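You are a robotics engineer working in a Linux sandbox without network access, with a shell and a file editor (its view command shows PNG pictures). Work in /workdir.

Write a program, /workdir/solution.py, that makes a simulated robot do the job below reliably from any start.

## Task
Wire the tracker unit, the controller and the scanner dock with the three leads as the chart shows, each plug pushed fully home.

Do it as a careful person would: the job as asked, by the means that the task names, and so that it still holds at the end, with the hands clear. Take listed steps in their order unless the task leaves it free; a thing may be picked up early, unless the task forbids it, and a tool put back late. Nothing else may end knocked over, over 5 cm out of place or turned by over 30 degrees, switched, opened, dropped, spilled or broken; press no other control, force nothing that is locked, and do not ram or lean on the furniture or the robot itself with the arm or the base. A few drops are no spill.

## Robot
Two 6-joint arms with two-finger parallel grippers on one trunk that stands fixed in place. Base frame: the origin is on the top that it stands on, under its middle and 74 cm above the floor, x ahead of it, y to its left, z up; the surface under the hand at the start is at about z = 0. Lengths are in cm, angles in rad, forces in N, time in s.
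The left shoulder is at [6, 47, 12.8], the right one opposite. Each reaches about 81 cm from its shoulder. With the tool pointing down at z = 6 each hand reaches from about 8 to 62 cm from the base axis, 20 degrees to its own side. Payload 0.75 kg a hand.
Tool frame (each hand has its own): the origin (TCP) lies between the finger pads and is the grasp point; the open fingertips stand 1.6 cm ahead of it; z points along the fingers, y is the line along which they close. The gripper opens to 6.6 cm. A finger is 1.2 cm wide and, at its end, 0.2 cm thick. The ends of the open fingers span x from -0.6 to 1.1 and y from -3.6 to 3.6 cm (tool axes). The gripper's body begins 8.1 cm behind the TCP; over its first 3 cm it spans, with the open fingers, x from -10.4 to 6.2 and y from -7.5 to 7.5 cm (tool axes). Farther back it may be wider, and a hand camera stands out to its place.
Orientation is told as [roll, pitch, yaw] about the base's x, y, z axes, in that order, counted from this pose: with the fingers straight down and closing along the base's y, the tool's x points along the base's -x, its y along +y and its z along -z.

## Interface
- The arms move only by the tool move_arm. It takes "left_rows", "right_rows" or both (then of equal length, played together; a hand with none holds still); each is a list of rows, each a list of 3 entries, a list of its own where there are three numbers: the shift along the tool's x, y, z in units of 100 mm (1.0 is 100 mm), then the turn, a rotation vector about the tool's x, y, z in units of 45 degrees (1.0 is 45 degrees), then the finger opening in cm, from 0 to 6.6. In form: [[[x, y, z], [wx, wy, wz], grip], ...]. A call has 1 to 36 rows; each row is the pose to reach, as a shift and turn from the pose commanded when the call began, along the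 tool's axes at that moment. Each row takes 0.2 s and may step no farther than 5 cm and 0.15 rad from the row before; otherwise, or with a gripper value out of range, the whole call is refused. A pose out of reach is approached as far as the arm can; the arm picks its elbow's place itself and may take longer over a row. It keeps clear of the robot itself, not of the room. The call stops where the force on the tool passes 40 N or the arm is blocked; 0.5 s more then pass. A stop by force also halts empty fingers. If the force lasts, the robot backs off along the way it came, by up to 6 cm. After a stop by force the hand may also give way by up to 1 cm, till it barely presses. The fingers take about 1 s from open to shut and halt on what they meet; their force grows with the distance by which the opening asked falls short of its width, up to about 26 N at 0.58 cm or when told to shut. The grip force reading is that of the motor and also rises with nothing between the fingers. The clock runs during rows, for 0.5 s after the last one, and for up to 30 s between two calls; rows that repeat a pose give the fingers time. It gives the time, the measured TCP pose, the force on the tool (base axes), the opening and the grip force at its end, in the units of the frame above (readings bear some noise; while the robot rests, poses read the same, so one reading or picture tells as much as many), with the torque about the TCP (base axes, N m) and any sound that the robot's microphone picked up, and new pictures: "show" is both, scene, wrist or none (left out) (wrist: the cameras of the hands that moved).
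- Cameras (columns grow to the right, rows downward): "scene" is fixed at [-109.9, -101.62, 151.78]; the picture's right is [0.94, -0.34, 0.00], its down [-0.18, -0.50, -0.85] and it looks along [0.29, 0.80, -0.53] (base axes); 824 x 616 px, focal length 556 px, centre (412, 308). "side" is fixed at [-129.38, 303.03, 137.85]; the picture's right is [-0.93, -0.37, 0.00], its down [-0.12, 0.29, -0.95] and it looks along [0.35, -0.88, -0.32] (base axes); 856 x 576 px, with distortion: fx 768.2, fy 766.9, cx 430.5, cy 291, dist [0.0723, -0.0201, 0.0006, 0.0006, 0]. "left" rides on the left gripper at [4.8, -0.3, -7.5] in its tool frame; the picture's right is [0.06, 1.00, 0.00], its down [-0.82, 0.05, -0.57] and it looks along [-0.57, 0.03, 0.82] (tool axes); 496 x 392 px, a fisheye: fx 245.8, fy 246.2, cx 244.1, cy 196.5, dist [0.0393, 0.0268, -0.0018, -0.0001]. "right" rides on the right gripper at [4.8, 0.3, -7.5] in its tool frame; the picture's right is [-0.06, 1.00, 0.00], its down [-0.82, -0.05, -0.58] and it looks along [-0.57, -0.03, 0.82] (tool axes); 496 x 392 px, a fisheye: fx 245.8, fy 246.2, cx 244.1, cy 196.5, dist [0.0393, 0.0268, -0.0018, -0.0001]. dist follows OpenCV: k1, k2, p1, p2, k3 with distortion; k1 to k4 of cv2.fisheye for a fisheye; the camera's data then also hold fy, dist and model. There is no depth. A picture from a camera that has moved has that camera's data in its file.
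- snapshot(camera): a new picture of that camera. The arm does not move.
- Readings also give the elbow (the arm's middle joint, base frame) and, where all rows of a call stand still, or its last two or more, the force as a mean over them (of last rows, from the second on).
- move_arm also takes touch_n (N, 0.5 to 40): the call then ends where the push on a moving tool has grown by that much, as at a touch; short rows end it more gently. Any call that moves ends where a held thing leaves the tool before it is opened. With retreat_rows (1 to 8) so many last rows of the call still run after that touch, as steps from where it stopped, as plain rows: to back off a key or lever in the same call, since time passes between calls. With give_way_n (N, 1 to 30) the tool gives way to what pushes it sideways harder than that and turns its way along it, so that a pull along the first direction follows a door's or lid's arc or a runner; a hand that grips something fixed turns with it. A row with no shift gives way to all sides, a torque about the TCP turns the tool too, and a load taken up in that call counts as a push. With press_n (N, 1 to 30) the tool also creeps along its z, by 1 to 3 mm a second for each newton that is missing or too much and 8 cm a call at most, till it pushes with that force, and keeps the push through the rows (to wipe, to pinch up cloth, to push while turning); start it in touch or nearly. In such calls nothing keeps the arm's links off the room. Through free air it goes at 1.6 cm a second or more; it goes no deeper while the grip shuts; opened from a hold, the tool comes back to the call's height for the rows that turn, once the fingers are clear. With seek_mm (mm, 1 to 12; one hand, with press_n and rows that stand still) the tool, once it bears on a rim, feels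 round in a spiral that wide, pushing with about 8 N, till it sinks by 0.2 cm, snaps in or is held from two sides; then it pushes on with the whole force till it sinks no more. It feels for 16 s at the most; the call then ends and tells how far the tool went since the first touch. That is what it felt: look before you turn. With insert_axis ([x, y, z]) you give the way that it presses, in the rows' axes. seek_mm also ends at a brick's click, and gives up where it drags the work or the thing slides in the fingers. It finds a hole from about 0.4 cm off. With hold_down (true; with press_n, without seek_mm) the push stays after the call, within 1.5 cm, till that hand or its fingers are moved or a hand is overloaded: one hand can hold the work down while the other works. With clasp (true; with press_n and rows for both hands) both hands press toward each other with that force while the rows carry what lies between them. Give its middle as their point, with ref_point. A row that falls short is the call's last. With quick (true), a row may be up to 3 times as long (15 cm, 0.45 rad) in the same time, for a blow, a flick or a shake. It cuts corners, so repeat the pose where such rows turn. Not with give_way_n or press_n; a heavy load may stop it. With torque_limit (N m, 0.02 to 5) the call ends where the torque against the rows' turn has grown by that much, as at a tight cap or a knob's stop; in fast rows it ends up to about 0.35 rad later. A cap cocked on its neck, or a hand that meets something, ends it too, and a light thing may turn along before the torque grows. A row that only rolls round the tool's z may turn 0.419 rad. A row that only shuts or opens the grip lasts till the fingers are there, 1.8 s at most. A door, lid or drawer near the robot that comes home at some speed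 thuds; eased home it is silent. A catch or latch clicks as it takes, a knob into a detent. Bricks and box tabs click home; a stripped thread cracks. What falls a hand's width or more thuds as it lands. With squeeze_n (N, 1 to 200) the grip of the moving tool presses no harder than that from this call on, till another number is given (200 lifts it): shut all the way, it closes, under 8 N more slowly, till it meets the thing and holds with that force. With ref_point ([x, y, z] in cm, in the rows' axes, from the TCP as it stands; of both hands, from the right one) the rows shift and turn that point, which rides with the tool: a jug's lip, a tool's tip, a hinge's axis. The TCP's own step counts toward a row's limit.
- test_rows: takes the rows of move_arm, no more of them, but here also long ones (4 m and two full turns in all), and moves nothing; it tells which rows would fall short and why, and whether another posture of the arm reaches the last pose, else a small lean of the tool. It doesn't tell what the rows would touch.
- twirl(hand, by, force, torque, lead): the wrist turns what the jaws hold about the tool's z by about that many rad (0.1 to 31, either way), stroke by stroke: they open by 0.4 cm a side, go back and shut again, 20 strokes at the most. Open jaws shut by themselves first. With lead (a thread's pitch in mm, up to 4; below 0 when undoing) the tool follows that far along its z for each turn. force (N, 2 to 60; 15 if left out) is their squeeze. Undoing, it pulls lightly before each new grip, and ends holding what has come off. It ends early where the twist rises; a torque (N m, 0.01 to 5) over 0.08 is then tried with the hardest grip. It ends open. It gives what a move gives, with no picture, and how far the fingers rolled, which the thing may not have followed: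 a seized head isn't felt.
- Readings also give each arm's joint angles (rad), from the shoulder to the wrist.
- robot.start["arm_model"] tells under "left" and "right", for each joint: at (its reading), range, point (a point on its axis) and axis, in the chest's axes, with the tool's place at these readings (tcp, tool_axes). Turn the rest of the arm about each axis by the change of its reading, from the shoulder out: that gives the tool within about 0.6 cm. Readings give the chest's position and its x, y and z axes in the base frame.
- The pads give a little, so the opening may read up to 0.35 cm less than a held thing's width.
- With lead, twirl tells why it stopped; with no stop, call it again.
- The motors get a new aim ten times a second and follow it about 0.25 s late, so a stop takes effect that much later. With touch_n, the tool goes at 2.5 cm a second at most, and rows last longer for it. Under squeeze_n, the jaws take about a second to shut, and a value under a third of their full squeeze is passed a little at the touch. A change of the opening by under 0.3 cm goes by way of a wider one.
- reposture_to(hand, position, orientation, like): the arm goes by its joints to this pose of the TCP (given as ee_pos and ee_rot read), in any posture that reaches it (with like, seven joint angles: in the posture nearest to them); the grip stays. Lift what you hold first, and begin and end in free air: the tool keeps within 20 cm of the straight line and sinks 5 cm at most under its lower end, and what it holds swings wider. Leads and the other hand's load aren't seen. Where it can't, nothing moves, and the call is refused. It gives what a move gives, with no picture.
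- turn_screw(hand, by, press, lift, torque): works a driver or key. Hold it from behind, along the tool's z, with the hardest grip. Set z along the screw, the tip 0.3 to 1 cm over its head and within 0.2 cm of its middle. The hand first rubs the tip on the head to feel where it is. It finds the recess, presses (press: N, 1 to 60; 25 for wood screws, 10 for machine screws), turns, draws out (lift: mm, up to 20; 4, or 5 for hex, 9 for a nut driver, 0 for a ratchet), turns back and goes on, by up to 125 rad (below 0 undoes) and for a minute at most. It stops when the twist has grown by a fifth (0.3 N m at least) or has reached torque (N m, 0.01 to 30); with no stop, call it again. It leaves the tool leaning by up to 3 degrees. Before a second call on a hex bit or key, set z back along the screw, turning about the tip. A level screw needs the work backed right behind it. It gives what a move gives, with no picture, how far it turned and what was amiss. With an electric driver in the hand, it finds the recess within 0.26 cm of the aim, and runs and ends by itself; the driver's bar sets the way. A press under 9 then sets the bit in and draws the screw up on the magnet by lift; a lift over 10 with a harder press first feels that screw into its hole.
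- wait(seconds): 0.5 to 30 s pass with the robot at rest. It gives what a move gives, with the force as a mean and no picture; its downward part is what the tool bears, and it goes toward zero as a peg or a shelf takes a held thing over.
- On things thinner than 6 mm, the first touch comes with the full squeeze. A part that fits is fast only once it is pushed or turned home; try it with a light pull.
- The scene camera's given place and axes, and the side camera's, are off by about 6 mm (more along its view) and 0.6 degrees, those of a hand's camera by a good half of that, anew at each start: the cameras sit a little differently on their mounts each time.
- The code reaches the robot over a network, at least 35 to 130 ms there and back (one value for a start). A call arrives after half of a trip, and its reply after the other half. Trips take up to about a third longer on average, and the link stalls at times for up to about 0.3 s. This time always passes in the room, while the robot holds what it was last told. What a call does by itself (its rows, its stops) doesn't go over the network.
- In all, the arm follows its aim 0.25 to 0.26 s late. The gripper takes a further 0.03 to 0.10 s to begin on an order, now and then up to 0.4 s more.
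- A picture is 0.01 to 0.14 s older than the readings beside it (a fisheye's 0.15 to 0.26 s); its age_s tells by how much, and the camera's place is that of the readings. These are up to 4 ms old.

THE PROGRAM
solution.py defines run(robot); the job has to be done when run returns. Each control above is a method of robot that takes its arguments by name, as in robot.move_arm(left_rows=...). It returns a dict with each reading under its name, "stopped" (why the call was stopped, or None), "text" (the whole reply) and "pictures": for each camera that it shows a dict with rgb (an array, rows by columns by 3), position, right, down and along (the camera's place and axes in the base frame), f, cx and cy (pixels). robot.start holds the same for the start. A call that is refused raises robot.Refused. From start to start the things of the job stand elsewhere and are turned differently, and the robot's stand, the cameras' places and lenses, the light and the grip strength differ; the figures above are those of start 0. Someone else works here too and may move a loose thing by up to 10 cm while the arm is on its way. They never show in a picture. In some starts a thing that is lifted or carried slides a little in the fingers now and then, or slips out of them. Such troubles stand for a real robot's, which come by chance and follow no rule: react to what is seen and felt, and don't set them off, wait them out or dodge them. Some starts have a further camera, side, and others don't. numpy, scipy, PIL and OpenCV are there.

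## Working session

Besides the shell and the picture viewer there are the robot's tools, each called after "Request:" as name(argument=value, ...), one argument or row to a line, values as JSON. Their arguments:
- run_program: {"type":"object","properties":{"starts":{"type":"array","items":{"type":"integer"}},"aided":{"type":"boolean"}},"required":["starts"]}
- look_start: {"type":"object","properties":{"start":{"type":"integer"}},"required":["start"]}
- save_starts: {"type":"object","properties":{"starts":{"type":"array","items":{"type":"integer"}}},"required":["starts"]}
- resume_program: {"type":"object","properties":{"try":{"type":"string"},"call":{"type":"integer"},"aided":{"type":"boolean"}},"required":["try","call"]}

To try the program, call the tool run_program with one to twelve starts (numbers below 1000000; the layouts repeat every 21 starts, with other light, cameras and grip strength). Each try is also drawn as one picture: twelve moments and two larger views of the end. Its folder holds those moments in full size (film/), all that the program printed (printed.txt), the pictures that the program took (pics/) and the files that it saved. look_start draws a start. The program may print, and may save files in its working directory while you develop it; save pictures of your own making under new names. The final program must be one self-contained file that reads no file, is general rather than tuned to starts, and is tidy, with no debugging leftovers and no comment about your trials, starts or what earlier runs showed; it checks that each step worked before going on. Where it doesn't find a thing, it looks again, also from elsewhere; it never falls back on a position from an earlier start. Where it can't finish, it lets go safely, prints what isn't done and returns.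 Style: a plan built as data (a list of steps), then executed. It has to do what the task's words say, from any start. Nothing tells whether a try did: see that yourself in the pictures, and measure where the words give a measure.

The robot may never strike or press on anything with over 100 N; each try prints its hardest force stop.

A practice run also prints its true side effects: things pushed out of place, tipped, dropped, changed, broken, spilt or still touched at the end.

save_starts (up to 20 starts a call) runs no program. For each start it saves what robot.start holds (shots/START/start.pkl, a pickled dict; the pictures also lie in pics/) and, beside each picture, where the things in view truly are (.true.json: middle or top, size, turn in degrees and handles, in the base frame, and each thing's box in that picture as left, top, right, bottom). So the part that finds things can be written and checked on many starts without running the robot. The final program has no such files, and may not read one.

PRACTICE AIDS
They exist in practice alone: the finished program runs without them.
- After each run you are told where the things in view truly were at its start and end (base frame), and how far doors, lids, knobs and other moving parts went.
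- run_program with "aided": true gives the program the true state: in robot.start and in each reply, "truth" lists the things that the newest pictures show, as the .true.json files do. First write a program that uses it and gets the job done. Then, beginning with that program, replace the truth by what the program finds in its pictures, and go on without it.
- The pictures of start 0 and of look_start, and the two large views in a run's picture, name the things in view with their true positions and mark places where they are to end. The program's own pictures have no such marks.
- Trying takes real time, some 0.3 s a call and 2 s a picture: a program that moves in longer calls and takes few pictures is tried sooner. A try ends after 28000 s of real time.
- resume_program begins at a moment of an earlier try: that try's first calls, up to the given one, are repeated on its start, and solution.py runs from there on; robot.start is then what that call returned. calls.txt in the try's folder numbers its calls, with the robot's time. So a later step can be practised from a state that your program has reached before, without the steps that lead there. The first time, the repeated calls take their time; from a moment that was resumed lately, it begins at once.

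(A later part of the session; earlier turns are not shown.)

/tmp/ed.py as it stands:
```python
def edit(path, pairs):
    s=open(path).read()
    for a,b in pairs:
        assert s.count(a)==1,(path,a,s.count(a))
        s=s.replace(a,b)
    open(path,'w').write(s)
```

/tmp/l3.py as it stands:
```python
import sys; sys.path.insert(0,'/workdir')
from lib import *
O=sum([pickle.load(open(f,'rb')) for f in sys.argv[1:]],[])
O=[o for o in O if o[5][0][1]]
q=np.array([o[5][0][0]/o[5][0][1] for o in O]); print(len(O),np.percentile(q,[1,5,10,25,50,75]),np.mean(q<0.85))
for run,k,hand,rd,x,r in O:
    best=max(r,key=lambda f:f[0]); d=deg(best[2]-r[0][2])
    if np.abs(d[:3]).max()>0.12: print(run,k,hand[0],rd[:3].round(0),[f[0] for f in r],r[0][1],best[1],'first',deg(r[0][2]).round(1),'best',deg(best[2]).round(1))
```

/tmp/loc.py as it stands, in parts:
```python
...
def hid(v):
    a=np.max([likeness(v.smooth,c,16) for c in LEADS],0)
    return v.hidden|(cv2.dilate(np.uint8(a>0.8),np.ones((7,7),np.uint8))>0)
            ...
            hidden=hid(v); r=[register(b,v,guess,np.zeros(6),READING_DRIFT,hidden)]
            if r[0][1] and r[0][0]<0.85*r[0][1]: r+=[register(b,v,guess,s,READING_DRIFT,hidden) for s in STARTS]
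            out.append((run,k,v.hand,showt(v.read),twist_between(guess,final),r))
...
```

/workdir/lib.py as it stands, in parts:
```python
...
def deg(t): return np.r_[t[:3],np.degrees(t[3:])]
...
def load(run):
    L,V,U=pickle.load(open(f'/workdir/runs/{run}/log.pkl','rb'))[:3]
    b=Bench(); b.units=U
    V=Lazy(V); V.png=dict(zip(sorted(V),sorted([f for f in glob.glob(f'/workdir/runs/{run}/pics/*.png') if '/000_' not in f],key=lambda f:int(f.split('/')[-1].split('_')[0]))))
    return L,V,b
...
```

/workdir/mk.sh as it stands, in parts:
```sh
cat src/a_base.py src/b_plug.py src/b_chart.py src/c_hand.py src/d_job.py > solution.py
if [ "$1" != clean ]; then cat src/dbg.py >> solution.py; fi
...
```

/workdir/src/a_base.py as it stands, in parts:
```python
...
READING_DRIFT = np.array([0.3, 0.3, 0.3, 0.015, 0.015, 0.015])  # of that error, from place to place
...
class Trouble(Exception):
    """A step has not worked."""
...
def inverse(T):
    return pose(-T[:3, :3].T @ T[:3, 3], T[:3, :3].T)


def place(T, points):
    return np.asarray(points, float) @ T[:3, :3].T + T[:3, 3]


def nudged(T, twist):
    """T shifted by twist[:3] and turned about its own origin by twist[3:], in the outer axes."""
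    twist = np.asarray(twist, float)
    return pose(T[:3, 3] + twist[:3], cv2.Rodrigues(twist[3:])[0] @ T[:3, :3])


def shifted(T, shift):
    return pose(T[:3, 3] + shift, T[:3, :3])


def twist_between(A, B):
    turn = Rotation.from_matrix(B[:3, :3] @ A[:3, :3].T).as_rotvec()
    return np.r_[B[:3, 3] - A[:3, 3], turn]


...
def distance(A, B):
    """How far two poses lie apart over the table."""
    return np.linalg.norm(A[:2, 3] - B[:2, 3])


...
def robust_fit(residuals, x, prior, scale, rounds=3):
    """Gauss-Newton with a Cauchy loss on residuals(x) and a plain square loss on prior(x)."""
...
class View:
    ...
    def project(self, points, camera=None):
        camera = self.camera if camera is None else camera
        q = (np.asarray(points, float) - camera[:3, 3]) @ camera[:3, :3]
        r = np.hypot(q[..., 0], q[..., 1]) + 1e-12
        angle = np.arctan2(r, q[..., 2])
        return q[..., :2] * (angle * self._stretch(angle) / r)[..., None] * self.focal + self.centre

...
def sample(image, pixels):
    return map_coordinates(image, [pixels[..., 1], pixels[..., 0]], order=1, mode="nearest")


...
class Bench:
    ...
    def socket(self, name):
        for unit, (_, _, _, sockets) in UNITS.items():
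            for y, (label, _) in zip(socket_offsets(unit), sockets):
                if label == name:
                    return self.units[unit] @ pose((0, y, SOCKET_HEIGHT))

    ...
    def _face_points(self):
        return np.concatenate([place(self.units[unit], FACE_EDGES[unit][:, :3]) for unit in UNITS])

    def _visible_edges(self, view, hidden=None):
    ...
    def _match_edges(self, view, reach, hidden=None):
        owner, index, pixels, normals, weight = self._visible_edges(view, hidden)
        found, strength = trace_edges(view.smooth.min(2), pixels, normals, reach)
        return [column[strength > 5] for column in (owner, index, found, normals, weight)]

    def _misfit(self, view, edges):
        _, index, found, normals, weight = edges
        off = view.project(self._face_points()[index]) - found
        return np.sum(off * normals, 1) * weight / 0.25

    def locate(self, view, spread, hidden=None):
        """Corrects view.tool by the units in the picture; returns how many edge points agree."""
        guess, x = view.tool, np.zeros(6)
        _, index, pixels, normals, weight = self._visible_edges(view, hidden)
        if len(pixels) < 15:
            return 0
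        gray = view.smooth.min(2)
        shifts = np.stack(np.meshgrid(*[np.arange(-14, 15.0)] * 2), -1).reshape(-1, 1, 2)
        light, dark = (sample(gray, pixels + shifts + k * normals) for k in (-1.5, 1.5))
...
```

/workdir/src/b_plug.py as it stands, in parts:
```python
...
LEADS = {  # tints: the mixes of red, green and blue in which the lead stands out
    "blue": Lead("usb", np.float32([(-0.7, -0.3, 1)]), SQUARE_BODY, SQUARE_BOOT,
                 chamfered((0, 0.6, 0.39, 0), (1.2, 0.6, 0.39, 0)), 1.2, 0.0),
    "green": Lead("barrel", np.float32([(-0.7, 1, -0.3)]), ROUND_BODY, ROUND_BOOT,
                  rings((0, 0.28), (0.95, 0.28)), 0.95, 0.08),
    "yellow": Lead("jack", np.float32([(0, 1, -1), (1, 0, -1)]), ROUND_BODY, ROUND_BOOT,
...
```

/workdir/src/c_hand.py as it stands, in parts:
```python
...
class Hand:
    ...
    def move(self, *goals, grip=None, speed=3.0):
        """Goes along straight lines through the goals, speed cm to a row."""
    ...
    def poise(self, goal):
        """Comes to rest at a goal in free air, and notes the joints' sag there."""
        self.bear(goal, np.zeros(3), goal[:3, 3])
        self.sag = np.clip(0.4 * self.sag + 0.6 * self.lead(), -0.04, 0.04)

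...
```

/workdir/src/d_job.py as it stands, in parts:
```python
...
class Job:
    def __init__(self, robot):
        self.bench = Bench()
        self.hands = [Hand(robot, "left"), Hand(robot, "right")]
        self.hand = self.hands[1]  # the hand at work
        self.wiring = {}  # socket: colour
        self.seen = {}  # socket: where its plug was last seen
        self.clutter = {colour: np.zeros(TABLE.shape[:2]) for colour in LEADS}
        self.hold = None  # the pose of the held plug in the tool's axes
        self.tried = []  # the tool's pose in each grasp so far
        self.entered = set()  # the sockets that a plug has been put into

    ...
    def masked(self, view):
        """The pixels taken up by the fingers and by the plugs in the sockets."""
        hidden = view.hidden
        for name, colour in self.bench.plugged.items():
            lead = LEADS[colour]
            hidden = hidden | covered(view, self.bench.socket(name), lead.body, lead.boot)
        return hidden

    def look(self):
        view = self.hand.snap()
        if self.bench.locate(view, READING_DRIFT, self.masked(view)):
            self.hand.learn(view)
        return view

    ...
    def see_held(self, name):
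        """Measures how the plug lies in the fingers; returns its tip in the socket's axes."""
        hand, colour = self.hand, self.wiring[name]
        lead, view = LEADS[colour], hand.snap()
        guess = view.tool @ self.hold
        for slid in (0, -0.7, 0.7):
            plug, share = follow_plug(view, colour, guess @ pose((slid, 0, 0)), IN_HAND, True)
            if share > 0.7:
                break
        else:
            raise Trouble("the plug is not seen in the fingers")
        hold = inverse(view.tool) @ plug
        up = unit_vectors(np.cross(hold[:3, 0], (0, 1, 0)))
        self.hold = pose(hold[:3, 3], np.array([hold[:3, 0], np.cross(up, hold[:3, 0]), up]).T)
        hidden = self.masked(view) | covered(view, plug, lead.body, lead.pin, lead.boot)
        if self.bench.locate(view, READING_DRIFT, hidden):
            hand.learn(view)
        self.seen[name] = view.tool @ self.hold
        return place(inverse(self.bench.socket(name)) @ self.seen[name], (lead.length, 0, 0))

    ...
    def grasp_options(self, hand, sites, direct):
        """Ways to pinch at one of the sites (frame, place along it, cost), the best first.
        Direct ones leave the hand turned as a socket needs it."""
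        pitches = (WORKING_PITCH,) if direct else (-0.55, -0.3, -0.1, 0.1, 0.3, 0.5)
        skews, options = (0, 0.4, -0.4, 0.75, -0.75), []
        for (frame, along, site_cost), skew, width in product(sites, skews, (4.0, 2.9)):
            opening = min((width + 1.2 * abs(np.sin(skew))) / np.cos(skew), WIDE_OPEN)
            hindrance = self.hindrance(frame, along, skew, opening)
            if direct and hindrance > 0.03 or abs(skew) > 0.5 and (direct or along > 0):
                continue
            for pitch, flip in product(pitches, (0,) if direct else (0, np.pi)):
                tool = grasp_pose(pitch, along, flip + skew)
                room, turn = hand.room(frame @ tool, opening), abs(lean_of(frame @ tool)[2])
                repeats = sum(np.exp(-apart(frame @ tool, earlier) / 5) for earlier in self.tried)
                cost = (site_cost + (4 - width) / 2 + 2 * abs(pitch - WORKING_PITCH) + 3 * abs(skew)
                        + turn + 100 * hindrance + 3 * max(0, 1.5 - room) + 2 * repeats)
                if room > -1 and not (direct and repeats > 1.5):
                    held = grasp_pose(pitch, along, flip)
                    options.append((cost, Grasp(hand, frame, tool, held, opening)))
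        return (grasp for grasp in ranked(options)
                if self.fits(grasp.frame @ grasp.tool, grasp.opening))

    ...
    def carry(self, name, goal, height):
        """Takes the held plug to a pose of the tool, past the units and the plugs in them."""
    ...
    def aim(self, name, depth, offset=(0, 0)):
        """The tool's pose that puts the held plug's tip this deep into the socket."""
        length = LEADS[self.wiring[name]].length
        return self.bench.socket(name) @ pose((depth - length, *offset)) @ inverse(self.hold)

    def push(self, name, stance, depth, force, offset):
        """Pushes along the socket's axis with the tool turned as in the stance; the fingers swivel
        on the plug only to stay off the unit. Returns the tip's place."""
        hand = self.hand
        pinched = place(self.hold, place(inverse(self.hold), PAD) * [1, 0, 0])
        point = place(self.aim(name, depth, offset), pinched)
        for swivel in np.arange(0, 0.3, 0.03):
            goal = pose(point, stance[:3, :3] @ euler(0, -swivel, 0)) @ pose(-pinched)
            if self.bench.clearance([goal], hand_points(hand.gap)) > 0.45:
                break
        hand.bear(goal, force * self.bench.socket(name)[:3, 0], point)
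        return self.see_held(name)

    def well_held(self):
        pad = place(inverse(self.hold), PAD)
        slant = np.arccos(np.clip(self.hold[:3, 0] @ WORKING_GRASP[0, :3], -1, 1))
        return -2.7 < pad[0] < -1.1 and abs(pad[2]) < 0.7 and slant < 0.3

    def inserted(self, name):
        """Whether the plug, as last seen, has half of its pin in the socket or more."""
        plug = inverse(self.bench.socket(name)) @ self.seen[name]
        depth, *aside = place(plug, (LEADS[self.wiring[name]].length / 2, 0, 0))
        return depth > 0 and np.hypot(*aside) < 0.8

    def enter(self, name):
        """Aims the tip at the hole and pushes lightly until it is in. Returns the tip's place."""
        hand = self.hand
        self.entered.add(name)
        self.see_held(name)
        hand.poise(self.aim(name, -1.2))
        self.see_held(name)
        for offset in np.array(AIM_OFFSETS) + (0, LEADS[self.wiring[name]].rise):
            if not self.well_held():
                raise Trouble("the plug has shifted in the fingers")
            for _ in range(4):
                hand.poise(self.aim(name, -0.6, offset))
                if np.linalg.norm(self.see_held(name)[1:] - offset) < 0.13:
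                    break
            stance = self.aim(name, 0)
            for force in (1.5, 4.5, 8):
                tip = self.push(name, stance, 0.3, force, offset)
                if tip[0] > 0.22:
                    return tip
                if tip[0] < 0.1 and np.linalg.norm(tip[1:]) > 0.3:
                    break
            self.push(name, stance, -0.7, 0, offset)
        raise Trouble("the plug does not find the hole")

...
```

```bash
cd /workdir && sed -i 's/r\[0\]\[0\]<0.85/r[0][0]<0.93/' /tmp/loc.py && sed -i 's/key=lambda f:f\[0\])/key=lambda f:f[0]-0.5*np.sum((f[2]\/READING_DRIFT)**2))/' /tmp/l3.py && cd runs; export OMP_NUM_THREADS=1 OPENBLAS_NUM_THREADS=1; time (python3 /tmp/loc.py /tmp/l1.pkl 037_* & python3 /tmp/loc.py /tmp/l2.pkl 036_*; wait); python3 /tmp/l3.py /tmp/l1.pkl /tmp/l2.pkl
```

```text
3688 [0.615 0.813 0.852 0.917 0.962 1.   ] 0.09788503253796095
037_start124 141 r [ 27. -33.   6.] [48, 48, 48, 50, 50, 50, 48] 52 52 first [ 0.2 -0.2 -0.1  0.   0.7  0. ] best [ 0.  -0.1  0.   0.   0.   0.1]
037_start125 61 r [24. -6.  8.] [91, 81, 111, 110, 110, 92, 69] 138 132 first [ 0.3 -0.3  0.6 -0.5  3.  -0.1] best [-0.  -0.   0.7 -0.3  2.1  0.1]
037_start125 400 l [26. 32.  6.] [31, 31, 31, 31, 31, 33, 33] 38 40 first [-0.   0.2 -0.   0.1  0.1 -0. ] best [ 0.  -0.1 -0.  -0.1  0.2 -0.1]
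037_start130 283 l [20. 31.  3.] [22, 21, 22, 22, 20, 21, 23] 36 40 first [ 0.  -0.   0.  -0.1  0.3  0. ] best [ 0.2 -0.  -0.  -0.1  0.3  0.4]
037_start131 23 l [21. 42. 19.] [15, 22, 48, 22, 22, 22, 22] 55 48 first [-0.6  0.7 -0.2  1.5  1.8  0.2] best [-0.4  1.3 -0.3  3.   0.2  0.8]
037_start132 273 l [22. 25.  4.] [44, 44, 44, 47, 48, 46, 44] 70 67 first [ 0.2 -0.4  0.1  0.9  1.   0.7] best [-0.1 -0.5  0.4 -0.1  0.5 -0.1]
037_start133 29 l [22. 14. 19.] [39, 38, 36, 36, 38, 36, 39] 62 59 first [-0.4 -0.7 -0.2 -2.   1.1  0.4] best [-0.2 -0.6 -0.5 -2.   1.3  0.4]
037_start133 327 r [ 26. -44.   2.] [18, 16, 18, 18, 16, 18, 18] 22 22 first [ 0.  -0.6  0.   0.   0.6  0.1] best [-0.  -0.4  0.1 -0.1  0.   0. ]
037_start133 331 r [ 27. -44.   2.] [19, 20, 20, 19, 20, 19, 20] 25 28 first [ 0.  -0.7 -0.  -0.1  0.5 -0. ] best [-0.   0.  -0.  -0.  -0.2  0. ]
037_start136 34 r [ 21. -14.  19.] [53, 50, 48, 51, 73, 73, 50] 81 75 first [ 0.1  0.8 -0.3 -0.4  2.6 -0.1] best [ 0.3  0.5  0.4  1.7  3.2 -1. ]
037_start136 192 r [ 26. -46.   9.] [9, 24, 25, 59, 9, 8, 11] 45 60 first [-0.2  0.6  0.2  0.7 -0.1 -0.5] best [ 0.3  0.9  0.6  3.4 -2.5  0.8]
037_start136 210 r [ 26. -44.   3.] [8, 18, 9, 39, 7, 18, 8] 24 41 first [-0.1 -0.  -0.1 -0.7 -0.3  0.2] best [ 0.1  0.8  0.6  1.7 -1.5 -1.2]
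037_start136 249 r [ 27. -29.   7.] [30, 37, 29, 29, 29, 37, 30] 37 39 first [ 0.3 -0.1 -0.1 -0.5 -0.6 -0.5] best [ 0.2 -0.6 -0.1 -0.4 -0.9 -0.4]
037_start136 404 l [21. 29.  5.] [29, 29, 29, 28, 29, 29, 29] 32 32 first [ 0.2 -0.1  0.1 -0.7  0.4  1.2] best [ 0.1  0.   0.  -0.2  0.1  0. ]
037_start136 449 r [ 21. -29.  18.] [23, 25, 53, 24, 35, 34, 34] 62 53 first [-0.7  0.3  0.8  1.6  1.   1.1] best [-0.2  0.8  0.6  2.   0.1  1.6]
037_start137 64 r [25. -5.  7.] [103, 101, 135, 135, 135, 91, 79] 132 136 first [ 0.   0.2  0.5  0.5  2.2 -0. ] best [-0.1 -0.   0.5  0.5  1.6  0.1]
037_start137 66 r [24. -6.  6.] [88, 128, 88, 129, 129, 82, 85] 136 136 first [ 0.   0.1  0.1 -0.5  1.  -0.3] best [-0.5 -0.6  0.2 -0.5 -1.7 -0.3]
037_start137 68 r [25. -6.  6.] [90, 134, 90, 134, 134, 89, 89] 130 135 first [ 0.  -0.  -0.  -0.  -0.1 -0.1] best [-0.6 -0.7  0.1 -0.1 -2.7 -0.1]
037_start137 70 r [25. -6.  6.] [89, 134, 89, 135, 135, 89, 89] 124 137 first [-0.   0.  -0.  -0.1 -0.   0. ] best [-0.6 -0.7  0.2 -0.1 -2.7 -0. ]
037_start137 72 r [25. -6.  6.] [93, 140, 93, 140, 140, 93, 93] 125 141 first [ 0.  -0.  -0.  -0.  -0.1  0.1] best [-0.6 -0.7  0.2 -0.1 -2.7 -0. ]
037_start137 74 r [26. -6.  6.] [88, 123, 87, 123, 123, 87, 123] 105 131 first [-0.1 -0.1 -0.1  0.3 -0.5  0.2] best [-0.6 -0.7  0.2  0.  -2.7 -0.1]
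037_start137 76 r [26. -6.  6.] [87, 124, 87, 124, 124, 87, 124] 105 130 first [-0.  -0.  -0.   0.1 -0.2 -0. ] best [-0.5 -0.6  0.2 -0.2 -2.3 -0.3]
037_start137 78 r [26. -6.  7.] [90, 129, 90, 129, 129, 104, 129] 111 132 first [-0.  -0.   0.   0.1 -0.2  0.1] best [-0.5 -0.6  0.3 -0.3 -2.2 -0.3]
037_start137 80 r [26. -6.  6.] [86, 122, 86, 122, 122, 86, 86] 104 126 first [ 0.   0.  -0.   0.1 -0.1  0.1] best [-0.5 -0.6  0.3 -0.2 -2.1 -0.2]
037_start137 82 r [26. -6.  6.] [88, 120, 87, 119, 119, 87, 119] 104 125 first [ 0.   0.   0.  -0.1 -0.  -0.1] best [-0.5 -0.6  0.3 -0.3 -2.1 -0.3]
037_start137 84 r [26. -6.  6.] [89, 123, 89, 124, 124, 89, 88] 105 128 first [0.  0.  0.  0.1 0.1 0. ] best [-0.5 -0.6  0.3 -0.1 -2.  -0.2]
037_start137 86 r [26. -6.  6.] [85, 126, 85, 126, 126, 98, 83] 107 132 first [-0.  -0.  -0.   0.  -0.1  0. ] best [-0.5 -0.6  0.3 -0.3 -2.1 -0.3]
037_start138 100 l [25.  9.  6.] [66, 66, 66, 67, 67, 66, 66] 77 77 first [ 0.1  0.1 -0.1  0.1  0.7  0. ] best [-0.   0.  -0.   0.1  0.  -0. ]
037_start138 255 l [19. 28.  3.] [13, 13, 16, 14, 13, 13, 13] 21 24 first [ 0.  -0.5 -0.1 -0.3  0.4 -0.7] best [-0.  -0.3 -0.1 -0.2  0.  -0.4]
037_start138 424 r [ 11. -26.   3.] [57, 59, 60, 60, 60, 56, 60] 70 72 first [ 0.2 -0.1  0.2 -0.   0.9 -0. ] best [ 0.  -0.1 -0.   0.  -0.1  0.2]
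037_start139 29 l [22. 14. 18.] [31, 40, 35, 31, 31, 40, 41] 53 47 first [-0.5 -0.1  0.2 -1.6  1.  -0.8] best [-0.2 -0.  -0.  -1.3  0.5 -2.9]
037_start139 57 r [26. -1.  6.] [84, 86, 84, 84, 84, 86, 86] 93 94 first [-0.1  0.2  0.  -0.  -0.4  0. ] best [-0.  0. -0. -0. -0.  0.]
036_start120 418 l [26. 40.  7.] [29, 30, 29, 29, 29, 30, 29] 37 37 first [-0.1  0.   0.  -0.4 -0.5 -0.3] best [ 0.  -0.1 -0.  -0.1  0.2 -0. ]
036_start121 23 l [21. 43. 19.] [22, 48, 48, 22, 48, 23, 48] 51 48 first [ 0.2  0.1 -0.1  0.4 -2.1  0. ] best [ 0.5  1.  -0.6  2.8 -1.9  1. ]
036_start121 278 l [25. 40.  6.] [32, 34, 33, 33, 33, 31, 33] 36 38 first [-0.1  0.   0.  -0.5 -0.5 -0.4] best [ 0.   0.  -0.  -0.2  0.3 -0.2]
036_start122 535 r [ 19. -29.   3.] [13, 14, 13, 12, 13, 13, 13] 33 27 first [ 0.1  0.3 -0.1  0.2  0.2  0.3] best [-0. -0. -0.  0.  0.  0.]
036_start123 29 l [21. 15. 18.] [10, 15, 39, 14, 10, 17, 11] 44 40 first [-0.2  0.5  0.   1.2 -0.1  0.9] best [ 0.4  1.3 -0.2  3.2 -2.  -1.3]
036_start123 246 l [ 7. 19.  8.] [40, 40, 40, 82, 41, 41, 40] 86 93 first [ 0.5 -0.6 -0.1  0.1 -1.2 -0.6] best [ 0.4 -0.7  0.1 -2.3 -2.1 -0.1]
036_start123 397 l [19. 30. 18.] [25, 25, 42, 25, 25, 24, 42] 76 42 first [-0.7  0.3 -0.1  0.1  0.4  0.4] best [-0.3  1.3 -0.5  2.2  1.1  1.5]
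036_start125 331 r [ 18. -22.   3.] [45, 45, 45, 45, 45, 45, 45] 53 52 first [-0.   0.1  0.  -0.1  0.1 -0.6] best [-0.1 -0.  -0.   0.1 -0.1  0.2]
036_start125 384 r [  8. -21.   3.] [29, 29, 28, 29, 28, 28, 28] 37 36 first [ 0.5  0.1  0.1 -0.7  0.7 -1. ] best [ 0.1 -0.1  0.  -0.2  0.1  0.1]
036_start125 480 l [27. 32.  6.] [33, 34, 33, 33, 33, 29, 29] 38 39 first [ 0.  -0.  -0.   0.  -0.1 -0.1] best [ 0.1  0.1 -0.1 -0.5  0.6 -0.4]
036_start126 29 l [21. 42. 20.] [18, 63, 17, 29, 29, 17, 17] 58 64 first [ 0.8 -0.1  0.9 -0.8 -1.1  0.1] best [ 0.9 -0.4  0.4 -2.3 -3.4  1. ]
036_start126 140 l [23. 39. 15.] [29, 120, 25, 120, 22, 28, 35] 91 120 first [ 0.8  0.2  0.5 -1.5  0.8  1.2] best [ 0.8 -0.4  0.4 -1.5 -3.2  1.6]
036_start126 485 r [ 27. -23.   6.] [38, 38, 38, 38, 40, 40, 40] 41 39 first [-0.  -0.   0.   0.3 -0.1  0.3] best [-0.  -0.1 -0.   0.2 -0.1  0.2]
036_start127 352 r [ 21. -14.  19.] [25, 0, 25, 26, 26, 25, 25] 37 38 first [-0.2  0.   0.   0.3 -1.  -0.6] best [-0.2 -0.1 -0.1  0.1 -0.7  0.1]
036_start127 384 r [  6. -31.   9.] [10, 6, 0, 10, 0, 8, 0] 18 11 first [-0.3 -0.5 -0.  -0.4  1.  -1.2] best [-0.1 -0.  -0.2 -0.9  0.7  0.4]
036_start128 30 r [ 21. -14.  18.] [43, 43, 44, 43, 43, 85, 43] 95 88 first [ 0.2  0.  -0.5 -0.1 -2.5 -1.5] best [ 0.2 -0.8 -0.5 -2.9 -2.5 -2.4]
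036_start130 201 l [20. 30.  5.] [13, 12, 0, 12, 13, 13, 13] 27 22 first [ 0.2 -0.4 -0.1 -0.3  0.1 -0.6] best [ 0.   0.   0.   0.1 -0.  -0. ]
036_start130 206 l [20. 30.  2.] [11, 14, 14, 11, 0, 12, 0] 15 17 first [ 0.1 -0.2 -0.   0.   0.1 -0.3] best [ 0.1 -0.1 -0.   0.  -0.  -0.3]
036_start130 517 r [25. -6.  6.] [67, 67, 67, 67, 68, 69, 67] 85 88 first [ 0.1 -0.  -0.   0.2  0.4  0.2] best [-0.   0.   0.  -0.1 -0.2 -0.1]
036_start75 250 l [25. 40.  6.] [38, 39, 39, 40, 39, 39, 39] 48 46 first [-0.2  0.3  0.  -0.7 -0.8 -0.7] best [-0.   0.1  0.  -0.3  0.  -0.2]
036_start75 366 r [ 16. -27.   4.] [5, 5, 2, 5, 5, 5, 8] 20 19 first [-0.4 -0.3 -0.3 -0.5  0.8 -0.5] best [-0.  -0.3  0.  -0.6  0.1 -0.6]
real	6m8.619s
user	11m43.132s
sys	0m13.834s
```

```bash
cd /workdir && cp -r src old/src_037 && python3 - <<'E'
s=open('src/a_base.py').read()
i=s.index("    def locate(self, view, spread, hidden=None):")
s=s[:i]+'''    def _register(self, view, guess, x, hidden):
        """Fits the correction of a guessed tool pose, beginning at x. Returns how many edge points
        agree, how many are in sight, and the correction."""
        view.tool = nudged(guess, x)
        _, index, pixels, normals, weight = self._visible_edges(view, hidden)
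        if len(pixels) < 15:
            return 0, 0, x
        gray = view.smooth.min(2)
        shifts = np.stack(np.meshgrid(*[np.arange(-14, 15.0)] * 2), -1).reshape(-1, 1, 2)
        light, dark = (sample(gray, pixels + shifts + k * normals) for k in (-1.5, 1.5))
        score = np.clip(light - dark, -25, 25) @ weight
        score *= np.exp(-np.sum(shifts[:, 0] ** 2, 1) / 1500)
        goal, points = pixels + shifts[np.argmax(score)], self._face_points()[index]

        def misses(v):
            view.tool = nudged(guess, v)
            return np.ravel(view.project(points) - goal) / 5

        def misfits(v):
            view.tool = nudged(guess, v)
            return self._misfit(view, edges)

        x = robust_fit(misses, x, lambda v: v / READING_DRIFT, 10)
        for reach in (5, 3, 2, 2):
            view.tool = nudged(guess, x)
            edges = self._match_edges(view, reach, hidden)
            x = robust_fit(misfits, x, lambda v: v / READING_DRIFT, reach / 2)
        return np.sum(np.abs(misfits(x)) < 2.5), len(self._visible_edges(view, hidden)[0]), x

    def locate(self, view, hidden):
        """Corrects view.tool by the units in the picture; returns how many edge points agree."""
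        guess = view.tool
        fits = [self._register(view, guess, np.zeros(6), hidden)]
        if fits[0][0] < 0.93 * fits[0][1]:  # it may have caught on the wrong edges
            fits += [self._register(view, guess, step * way, hidden)
                     for step in (0.6, -0.6) for way in np.eye(6)[:3]]
        good, in_sight, x = max(fits, key=lambda f: f[0] - np.sum((f[2] / READING_DRIFT) ** 2) / 2)
        found = good >= max(15, 0.4 * in_sight) and np.abs(x / READING_DRIFT).max() < 5
        view.tool = nudged(guess, x) if found else guess
        return good * found


'''
open('src/a_base.py','w').write(s)
E
cat > /tmp/e5.py <<'E'
from ed import edit
edit('/workdir/src/d_job.py',[
("self.bench.locate(view, READING_DRIFT, self.masked(view))","self.bench.locate(view, self.masked(view))"),
("self.bench.locate(view, READING_DRIFT, hidden)","self.bench.locate(view, hidden)"),
("""            if direct and hindrance > 0.03 or abs(skew) > 0.5 and (direct or along > 0):
                continue
""","""            greatest_skew = (0.4 * (along > -2)) if direct else (0.4 if along > 0 else 0.75)
            if direct and hindrance > 0.03 or abs(skew) > greatest_skew:
                continue
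"""),
("""    def inserted(self, name):
""","""    def require_good_hold(self):
        if not self.well_held():
            raise Trouble("the plug has shifted in the fingers")

    def inserted(self, name):
"""),
("""        self.entered.add(name)
        self.see_held(name)
        hand.poise(self.aim(name, -1.2))
        self.see_held(name)
""","""        self.see_held(name)
        self.require_good_hold()
        self.entered.add(name)
        hand.poise(self.aim(name, -1.2))
        self.see_held(name)
"""),
("""            if not self.well_held():
                raise Trouble("the plug has shifted in the fingers")
            for _ in range(4):
""","""            self.require_good_hold()
            for _ in range(4):
"""),
("""            self.see_held(name)
            self.carry(name, self.aim(name, -1.8), 8)
""","""            self.see_held(name)
            self.require_good_hold()
            self.carry(name, self.aim(name, -1.8), 8)
"""),
("""        hand = self.hand
        if distance(hand.tool @ self.hold, self.bench.socket(name)) < 6:
            hand.move(shifted(hand.tool, (-3, 0, 0)), speed=0.7)
""","""        hand, tip = self.hand, (LEADS[self.wiring[name]].length, 0, 0)
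        depth, *aside = place(inverse(self.bench.socket(name)) @ hand.tool @ self.hold, tip)
        if depth > -1 and np.hypot(*aside) < 2.5:
            hand.move(shifted(hand.tool, (-1.5 - depth, 0, 0)), speed=0.7)
"""),
])
E
PYTHONPATH=/tmp python3 /tmp/e5.py; sh mk.sh; awk 'length>100' src/[a-d]_*.py; tail -c 300 old/src_037/a_base.py | cat -A | tail -4; head -3 src/b_plug.py
python3 - <<'E'
import sys; sys.path.insert(0,'/workdir'); sys.path.insert(0,'/tmp')
from lib import *
from loc import hid
L,V,b=load('037_start137')
for k in (66,74,88,61,32):
    v=V[k]; t=v.tool; print(k,b.locate(v,hid(v)),deg(twist_between(t,v.tool)))
E
```

```text
            return 0$
        return good$
$
$
# ------------------------------------------------------------------------------------- plugs

FULL_CIRCLE = np.arange(32) * np.pi / 16
66 130 [-0.567 -0.678  0.126 -0.011 -2.711 -0.01 ]
74 123 [-0.506 -0.577  0.257 -0.251 -2.174 -0.241]
88 118 [-0.023 -0.019  0.012  0.013 -0.13   0.031]
61 100 [-0.006  0.     0.061  0.001  0.23  -0.   ]
32 147 [ 0.001 -0.015  0.004  0.041  0.012  0.031]
```

Request:
run_program(
  starts=[137,140,141,142,143,144,145,146,147,148,149,150],
)

```text
start 137: the program ran to its end; ended at 786 s after 517 calls; force stops 0; side effects: none; picture: runs/038_start137/film.png
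truly, at the start (base frame, cm): blue lead middle [7.9, 20.5, 0.3]; blue plug middle [10.7, 35.0, 0.8], turned -65.0 degrees; blue plug middle [20.6, 13.1, 0.8], turned -65.0 degrees; green lead middle [6.9, -9.7, 0.5]; green plug middle [13.6, 2.3, 0.9], turned -88.0 degrees; green plug middle [16.9, -20.4, 0.9], turned -87.0 degrees; yellow lead middle [11.4, -3.8, 0.3]; yellow plug middle [22.8, 34.4, 0.8], turned -85.0 degrees; yellow plug middle [31.4, -39.1, 0.8], turned -84.0 degrees; wiring chart middle [58.2, -0.2, 13.3], turned -81.0 degrees; lead carton middle [59.0, -37.0, 3.5], turned -96.0 degrees
truly, at the end (base frame, cm): blue lead middle [18.9, 20.4, 2.8]; blue plug middle [27.0, 32.5, 5.0], turned -90.0 degrees; blue plug middle [27.0, 8.5, 5.0], turned -90.0 degrees; green lead middle [17.8, -14.0, 2.6]; green plug middle [26.9, -5.5, 5.0], turned -90.0 degrees; green plug middle [26.9, -22.5, 5.0], turned -90.0 degrees; yellow lead middle [14.1, 5.0, 1.4]; yellow plug middle [27.9, 40.0, 5.0], turned -90.0 degrees; yellow plug middle [27.9, -30.0, 5.0], turned -90.0 degrees; lead carton middle [59.0, -37.0, 3.5], turned -96.0 degrees
all three leads are connected

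start 140: the program ran to its end; ended at 682 s after 451 calls; force stops 0; side effects: none; picture: runs/038_start140/film.png
truly, at the start (base frame, cm): blue lead middle [9.5, 19.9, 0.3]; blue plug middle [19.9, 30.3, 0.8], turned -100.0 degrees; blue plug middle [15.9, 6.6, 0.8], turned -100.0 degrees; green lead middle [15.6, -10.3, 0.3]; green plug middle [23.4, 1.5, 0.8], turned -88.0 degrees; green plug middle [24.3, -21.5, 0.8], turned -88.0 degrees; yellow lead middle [2.6, 4.4, 0.3]; yellow plug middle [20.9, 40.1, 0.8], turned -94.0 degrees; yellow plug middle [15.3, -33.7, 0.8], turned -94.0 degrees; wiring chart middle [59.8, 0.9, 13.3], turned -90.0 degrees; lead carton middle [59.0, -37.0, 3.5], turned -96.0 degrees
truly, at the end (base frame, cm): blue lead middle [18.7, 20.5, 3.3]; blue plug middle [27.0, 32.5, 4.9], turned -90.0 degrees; blue plug middle [27.0, 8.5, 5.0], turned -90.0 degrees; green lead middle [17.5, -13.9, 3.2]; green plug middle [26.8, -5.5, 5.1], turned -90.0 degrees; green plug middle [26.9, -22.5, 5.0], turned -90.0 degrees; yellow lead middle [9.9, 5.6, 1.3]; yellow plug middle [27.8, 40.0, 5.0], turned -90.0 degrees; yellow plug middle [27.9, -30.0, 5.0], turned -90.0 degrees; lead carton middle [59.0, -37.0, 3.5], turned -96.0 degrees
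all three leads are connected

start 141: the program ran to its end; ended at 824 s after 610 calls; force stops 0; side effects: none; picture: runs/038_start141/film.png
truly, at the start (base frame, cm): blue lead middle [10.2, 21.0, 0.3]; blue plug middle [14.8, 35.0, 0.8], turned -73.0 degrees; blue plug middle [21.9, 12.0, 0.8], turned -73.0 degrees; green lead middle [7.9, -9.8, 0.3]; green plug middle [10.6, 4.1, 0.8], turned -66.0 degrees; green plug middle [20.3, -16.7, 0.8], turned -65.0 degrees; yellow lead middle [5.8, 14.1, 0.3]; yellow plug middle [20.8, 51.4, 0.8], turned -89.0 degrees; yellow plug middle [21.9, -22.6, 0.8], turned -89.0 degrees; wiring chart middle [56.8, 1.5, 13.3], turned -91.0 degrees; lead carton middle [59.0, -37.0, 3.5], turned -96.0 degrees
truly, at the end (base frame, cm): blue lead middle [18.7, 20.5, 3.2]; blue plug middle [27.0, 32.5, 5.0], turned -90.0 degrees; blue plug middle [27.0, 8.5, 5.0], turned -90.0 degrees; green lead middle [17.5, -14.0, 2.8]; green plug middle [26.8, -5.5, 4.9], turned -91.0 degrees; green plug middle [26.8, -22.5, 4.9], turned -90.0 degrees; yellow lead middle [10.5, 5.0, 1.2]; yellow plug middle [27.9, 40.0, 5.0], turned -90.0 degrees; yellow plug middle [27.9, -30.0, 5.0], turned -90.0 degrees; lead carton middle [59.0, -37.0, 3.5], turned -96.0 degrees
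all three leads are connected

start 142: the program ran to its end; ended at 705 s after 451 calls; force stops 0; side effects: none; picture: runs/038_start142/film.png
truly, at the start (base frame, cm): blue lead middle [10.4, 25.1, 0.3]; blue plug middle [23.3, 32.2, 0.8], turned -116.0 degrees; blue plug middle [12.9, 10.6, 0.8], turned -116.0 degrees; green lead middle [11.2, -5.7, 0.3]; green plug middle [19.5, 5.8, 0.8], turned -90.0 degrees; green plug middle [19.6, -17.3, 0.8], turned -90.0 degrees; yellow lead middle [7.3, 12.4, 0.3]; yellow plug middle [24.9, 48.5, 0.8], turned -93.0 degrees; yellow plug middle [20.7, -25.4, 0.8], turned -93.0 degrees; wiring chart middle [61.5, 0.5, 13.3], turned -90.0 degrees; lead carton middle [59.0, -37.0, 3.5], turned -96.0 degrees
truly, at the end (base frame, cm): blue lead middle [18.7, 20.5, 3.3]; blue plug middle [27.0, 32.5, 5.0], turned -90.0 degrees; blue plug middle [27.0, 8.5, 5.0], turned -90.0 degrees; green lead middle [17.5, -13.9, 3.1]; green plug middle [26.9, -5.5, 5.0], turned -91.0 degrees; green plug middle [26.9, -22.5, 5.0], turned -90.0 degrees; yellow lead middle [12.1, 4.8, 1.2]; yellow plug middle [27.9, 40.0, 5.0], turned -90.0 degrees; yellow plug middle [27.9, -30.0, 5.0], turned -90.0 degrees; lead carton middle [59.0, -37.0, 3.5], turned -96.0 degrees
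all three leads are connected

start 143: the program ran to its end; ended at 745 s after 524 calls; force stops 0; side effects: none; picture: runs/038_start143/film.png
truly, at the start (base frame, cm): blue lead middle [12.3, 12.6, 0.3]; blue plug middle [23.1, 22.6, 0.8], turned -102.0 degrees; blue plug middle [18.2, -0.9, 0.8], turned -102.0 degrees; green lead middle [7.5, -19.5, 0.3]; green plug middle [16.9, -8.9, 0.8], turned -96.0 degrees; green plug middle [14.5, -31.8, 0.8], turned -96.0 degrees; yellow lead middle [1.0, -1.8, 0.3]; yellow plug middle [13.8, 36.3, 0.8], turned -86.0 degrees; yellow plug middle [19.2, -37.5, 0.8], turned -86.0 degrees; lead carton middle [59.0, -47.0, 3.5], turned -96.0 degrees
truly, at the end (base frame, cm): blue lead middle [18.7, 10.5, 3.4]; blue plug middle [27.0, 22.5, 5.0], turned -90.0 degrees; blue plug middle [27.0, -1.5, 5.0], turned -90.0 degrees; green lead middle [17.4, -24.0, 3.6]; green plug middle [26.9, -15.5, 5.0], turned -90.0 degrees; green plug middle [26.9, -32.5, 5.0], turned -90.0 degrees; yellow lead middle [10.0, -4.5, 1.3]; yellow plug middle [27.9, 30.0, 5.0], turned -90.0 degrees; yellow plug middle [27.9, -40.0, 5.0], turned -90.0 degrees; lead carton middle [59.0, -47.0, 3.5], turned -96.0 degrees
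all three leads are connected

start 144: the program ran to its end; ended at 690 s after 466 calls; force stops 0; side effects: none; picture: runs/038_start144/film.png
truly, at the start (base frame, cm): blue lead middle [2.8, 5.0, 0.3]; blue plug middle [8.4, 19.1, 0.8], turned -74.0 degrees; blue plug middle [13.7, -4.4, 0.8], turned -73.0 degrees; green lead middle [6.4, -27.3, 0.3]; green plug middle [7.3, -12.8, 0.8], turned -54.0 degrees; green plug middle [19.3, -32.5, 0.8], turned -55.0 degrees; yellow lead middle [1.8, -11.8, 0.3]; yellow plug middle [14.7, 27.8, 0.8], turned -77.0 degrees; yellow plug middle [22.8, -45.8, 0.8], turned -86.0 degrees
truly, at the end (base frame, cm): blue lead middle [19.0, 10.4, 2.6]; blue plug middle [27.0, 22.5, 4.9], turned -90.0 degrees; blue plug middle [27.0, -1.5, 5.0], turned -90.0 degrees; green lead middle [17.5, -23.9, 2.9]; green plug middle [26.9, -15.5, 5.0], turned -90.0 degrees; green plug middle [26.8, -32.5, 4.9], turned -89.0 degrees; yellow lead middle [13.9, -5.3, 1.3]; yellow plug middle [27.9, 30.0, 5.0], turned -90.0 degrees; yellow plug middle [27.9, -40.0, 5.0], turned -91.0 degrees; lead carton middle [59.0, -47.0, 3.5], turned -96.0 degrees
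connect CAMERA: stopped in row 10 (right hand): the held thing left the tool; the commanded pose is now the measured one
all three leads are connected

start 145: the program ran to its end; ended at 644 s after 435 calls; force stops 0; side effects: none; picture: runs/038_start145/film.png
truly, at the start (base frame, cm): blue lead middle [12.4, 8.3, 0.3]; blue plug middle [17.9, 22.0, 0.8], turned -76.0 degrees; blue plug middle [23.5, -1.3, 0.8], turned -76.0 degrees; green lead middle [5.5, -24.3, 0.3]; green plug middle [6.9, -10.1, 0.8], turned -60.0 degrees; green plug middle [18.5, -30.1, 0.8], turned -60.0 degrees; yellow lead middle [0.6, -7.0, 0.2]; yellow plug middle [9.7, 32.0, 0.8], turned -80.0 degrees; yellow plug middle [22.1, -40.9, 0.8], turned -80.0 degrees
truly, at the end (base frame, cm): blue lead middle [18.7, 10.6, 3.4]; blue plug middle [27.0, 22.5, 5.0], turned -90.0 degrees; blue plug middle [27.0, -1.5, 5.0], turned -90.0 degrees; green lead middle [17.6, -23.9, 2.9]; green plug middle [26.9, -15.5, 5.0], turned -91.0 degrees; green plug middle [26.9, -32.5, 5.0], turned -89.0 degrees; yellow lead middle [10.0, -5.1, 1.2]; yellow plug middle [27.9, 30.0, 5.0], turned -90.0 degrees; yellow plug middle [27.9, -40.0, 5.0], turned -90.0 degrees; lead carton middle [59.0, -47.0, 3.5], turned -96.0 degrees
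all three leads are connected

start 146: the program ran to its end; ended at 751 s after 488 calls; force stops 0; side effects: none; picture: runs/038_start146/film.png
truly, at the start (base frame, cm): blue lead middle [6.2, 24.8, 0.3]; blue plug middle [19.3, 31.4, 0.8], turned -118.0 degrees; blue plug middle [8.1, 10.2, 0.8], turned -118.0 degrees; green lead middle [2.2, -6.5, 0.3]; green plug middle [12.3, 3.4, 0.8], turned -100.0 degrees; green plug middle [8.4, -19.3, 0.8], turned -100.0 degrees; yellow lead middle [15.5, 16.0, 0.5]; yellow plug middle [25.3, 51.9, 0.8], turned -95.0 degrees; yellow plug middle [18.9, -21.9, 0.8], turned -95.0 degrees; wiring chart middle [59.0, 9.5, 13.3], turned -96.0 degrees
truly, at the end (base frame, cm): blue lead middle [19.2, 20.7, 2.4]; blue plug middle [27.0, 32.6, 5.0], turned -92.0 degrees; blue plug middle [27.0, 8.5, 5.0], turned -90.0 degrees; green lead middle [17.6, -13.8, 2.7]; green plug middle [26.9, -5.5, 5.0], turned -90.0 degrees; green plug middle [26.9, -22.5, 4.9], turned -90.0 degrees; yellow lead middle [19.3, 5.8, 1.3]; yellow plug middle [27.9, 40.0, 5.0], turned -89.0 degrees; yellow plug middle [27.9, -30.0, 5.0], turned -90.0 degrees; lead carton middle [59.0, -37.0, 3.5], turned -96.0 degrees
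all three leads are connected

start 147: the program ran to its end; ended at 787 s after 539 calls; force stops 0; side effects: none; picture: runs/038_start147/film.png
truly, at the start (base frame, cm): blue lead middle [9.3, 27.5, 0.3]; blue plug middle [19.2, 38.4, 0.8], turned -97.0 degrees; blue plug middle [16.3, 14.6, 0.8], turned -97.0 degrees; green lead middle [14.6, -5.8, 0.3]; green plug middle [21.9, 6.4, 0.8], turned -85.0 degrees; green plug middle [23.9, -16.5, 0.8], turned -85.0 degrees; yellow lead middle [3.2, 17.3, 0.3]; yellow plug middle [21.8, 52.8, 0.8], turned -95.0 degrees; yellow plug middle [15.5, -20.9, 0.8], turned -95.0 degrees; wiring chart middle [57.3, 18.1, 13.3], turned -93.0 degrees
truly, at the end (base frame, cm): blue lead middle [18.7, 20.5, 3.2]; blue plug middle [27.0, 32.5, 5.0], turned -90.0 degrees; blue plug middle [27.0, 8.5, 5.0], turned -90.0 degrees; green lead middle [17.6, -14.4, 3.2]; green plug middle [26.9, -5.5, 5.0], turned -90.0 degrees; green plug middle [26.9, -22.5, 5.0], turned -89.0 degrees; yellow lead middle [11.1, 3.7, 1.3]; yellow plug middle [27.9, 40.0, 5.0], turned -89.0 degrees; yellow plug middle [27.9, -30.0, 5.0], turned -90.0 degrees; lead carton middle [59.0, -37.0, 3.5], turned -96.0 degrees; wiring chart middle [57.3, 18.1, 13.3], turned -93.0 degrees
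all three leads are connected

start 148: the program ran to its end; ended at 783 s after 534 calls; force stops 0; side effects: none; picture: runs/038_start148/film.png
truly, at the start (base frame, cm): blue lead middle [8.7, 20.9, 0.3]; blue plug middle [21.1, 28.8, 0.8], turned -112.0 degrees; blue plug middle [12.1, 6.6, 0.8], turned -112.0 degrees; green lead middle [10.3, -3.4, 0.9]; green plug middle [20.0, 7.9, 0.8], turned -98.0 degrees; green plug middle [16.7, -14.9, 0.8], turned -98.0 degrees; yellow lead middle [1.5, 3.4, 0.3]; yellow plug middle [19.5, 39.4, 0.8], turned -94.0 degrees; yellow plug middle [14.6, -34.5, 0.8], turned -94.0 degrees; wiring chart middle [55.5, 0.5, 13.3], turned -91.0 degrees; lead carton middle [59.0, -37.0, 3.5], turned -96.0 degrees
truly, at the end (base frame, cm): blue lead middle [18.7, 20.6, 3.3]; blue plug middle [27.0, 32.5, 5.0], turned -90.0 degrees; blue plug middle [27.0, 8.5, 5.0], turned -90.0 degrees; green lead middle [17.8, -15.3, 3.9]; green plug middle [26.9, -5.5, 5.0], turned -90.0 degrees; green plug middle [26.9, -22.5, 5.0], turned -90.0 degrees; yellow lead middle [9.9, 5.5, 1.3]; yellow plug middle [27.9, 40.0, 5.0], turned -90.0 degrees; yellow plug middle [27.9, -30.0, 5.0], turned -90.0 degrees; lead carton middle [59.0, -37.0, 3.5], turned -96.0 degrees
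all three leads are connected

start 149: the program ran to its end; ended at 679 s after 449 calls; force stops 0; side effects: none; picture: runs/038_start149/film.png
truly, at the start (base frame, cm): blue lead middle [7.3, 8.1, 0.3]; blue plug middle [12.7, 21.8, 0.8], turned -76.0 degrees; blue plug middle [18.4, -1.5, 0.8], turned -76.0 degrees; green lead middle [9.3, -27.1, 0.3]; green plug middle [13.8, -13.7, 0.8], turned -73.0 degrees; green plug middle [20.6, -35.7, 0.8], turned -73.0 degrees; yellow lead middle [3.3, -4.7, 0.3]; yellow plug middle [18.6, 32.4, 0.8], turned -90.0 degrees; yellow plug middle [19.2, -41.6, 0.8], turned -89.0 degrees
truly, at the end (base frame, cm): blue lead middle [18.7, 10.5, 3.3]; blue plug middle [27.0, 22.5, 5.0], turned -90.0 degrees; blue plug middle [27.0, -1.5, 5.0], turned -90.0 degrees; green lead middle [17.5, -23.9, 3.1]; green plug middle [26.9, -15.5, 5.0], turned -90.0 degrees; green plug middle [26.9, -32.5, 5.0], turned -90.0 degrees; yellow lead middle [10.1, -4.9, 1.2]; yellow plug middle [27.9, 30.0, 5.0], turned -90.0 degrees; yellow plug middle [27.9, -40.0, 5.0], turned -90.0 degrees; lead carton middle [59.0, -47.0, 3.5], turned -96.0 degrees
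all three leads are connected

start 150: the program ran to its end; ended at 801 s after 551 calls; force stops 0; side effects: none; picture: runs/038_start150/film.png
truly, at the start (base frame, cm): blue lead middle [9.1, 21.7, 0.3]; blue plug middle [13.9, 35.6, 0.8], turned -73.0 degrees; blue plug middle [20.8, 12.6, 0.8], turned -73.0 degrees; green lead middle [2.1, -6.5, 0.5]; green plug middle [6.7, 7.1, 0.8], turned -71.0 degrees; green plug middle [13.4, -14.8, 0.8], turned -72.0 degrees; yellow lead middle [5.3, 5.0, 0.3]; yellow plug middle [22.4, 41.2, 0.8], turned -93.0 degrees; yellow plug middle [19.1, -32.7, 0.8], turned -97.0 degrees; wiring chart middle [59.2, 3.4, 13.3], turned -91.0 degrees
truly, at the end (base frame, cm): blue lead middle [18.9, 20.5, 2.9]; blue plug middle [27.0, 32.5, 5.0], turned -90.0 degrees; blue plug middle [27.0, 8.5, 5.0], turned -90.0 degrees; green lead middle [17.4, -14.0, 3.4]; green plug middle [26.9, -5.5, 5.0], turned -90.0 degrees; green plug middle [26.9, -22.5, 5.0], turned -89.0 degrees; yellow lead middle [9.9, 4.7, 1.2]; yellow plug middle [27.9, 40.0, 5.0], turned -90.0 degrees; yellow plug middle [27.9, -30.0, 5.0], turned -90.0 degrees; lead carton middle [59.0, -37.0, 3.5], turned -96.0 degrees
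all three leads are connected
```

```bash
cd /workdir && ls && ls runs | tail -5 && cat mk.sh && wc -l src/*.py
```

```text
__pycache__
ba.py
ba2.py
lib.py
mk.sh
mont.py
old
pics
plugs.py
runs
shape.py
shape2.py
sheet.py
shots
solution.py
src
start0
t1.py
t10.py
t11.py
t12.py
t13.py
t2.py
t3.py
t4.py
t5.py
t6.py
t7.py
t8.py
t9.py
tr.sh
vis.py
038_start146
038_start147
038_start148
038_start149
038_start150
cat src/a_base.py src/b_plug.py src/b_chart.py src/c_hand.py src/d_job.py > solution.py
if [ "$1" != clean ]; then cat src/dbg.py >> solution.py; fi
if [ -n "$2" ]; then cat src/$2.py >> solution.py; fi
python3 -m py_compile solution.py
   530 src/a_base.py
    59 src/b_chart.py
   187 src/b_plug.py
   260 src/c_hand.py
   708 src/d_job.py
    77 src/dbg.py
    49 src/exp1.py
     9 src/exp10.py
     3 src/exp11.py
    26 src/exp12.py
    10 src/exp13.py
    14 src/exp14.py
    13 src/exp15.py
    24 src/exp2.py
    33 src/exp3.py
    58 src/exp4.py
    67 src/exp5.py
    30 src/exp6.py
    25 src/exp7.py
    17 src/exp8.py
    24 src/exp9.py
  2223 total
```

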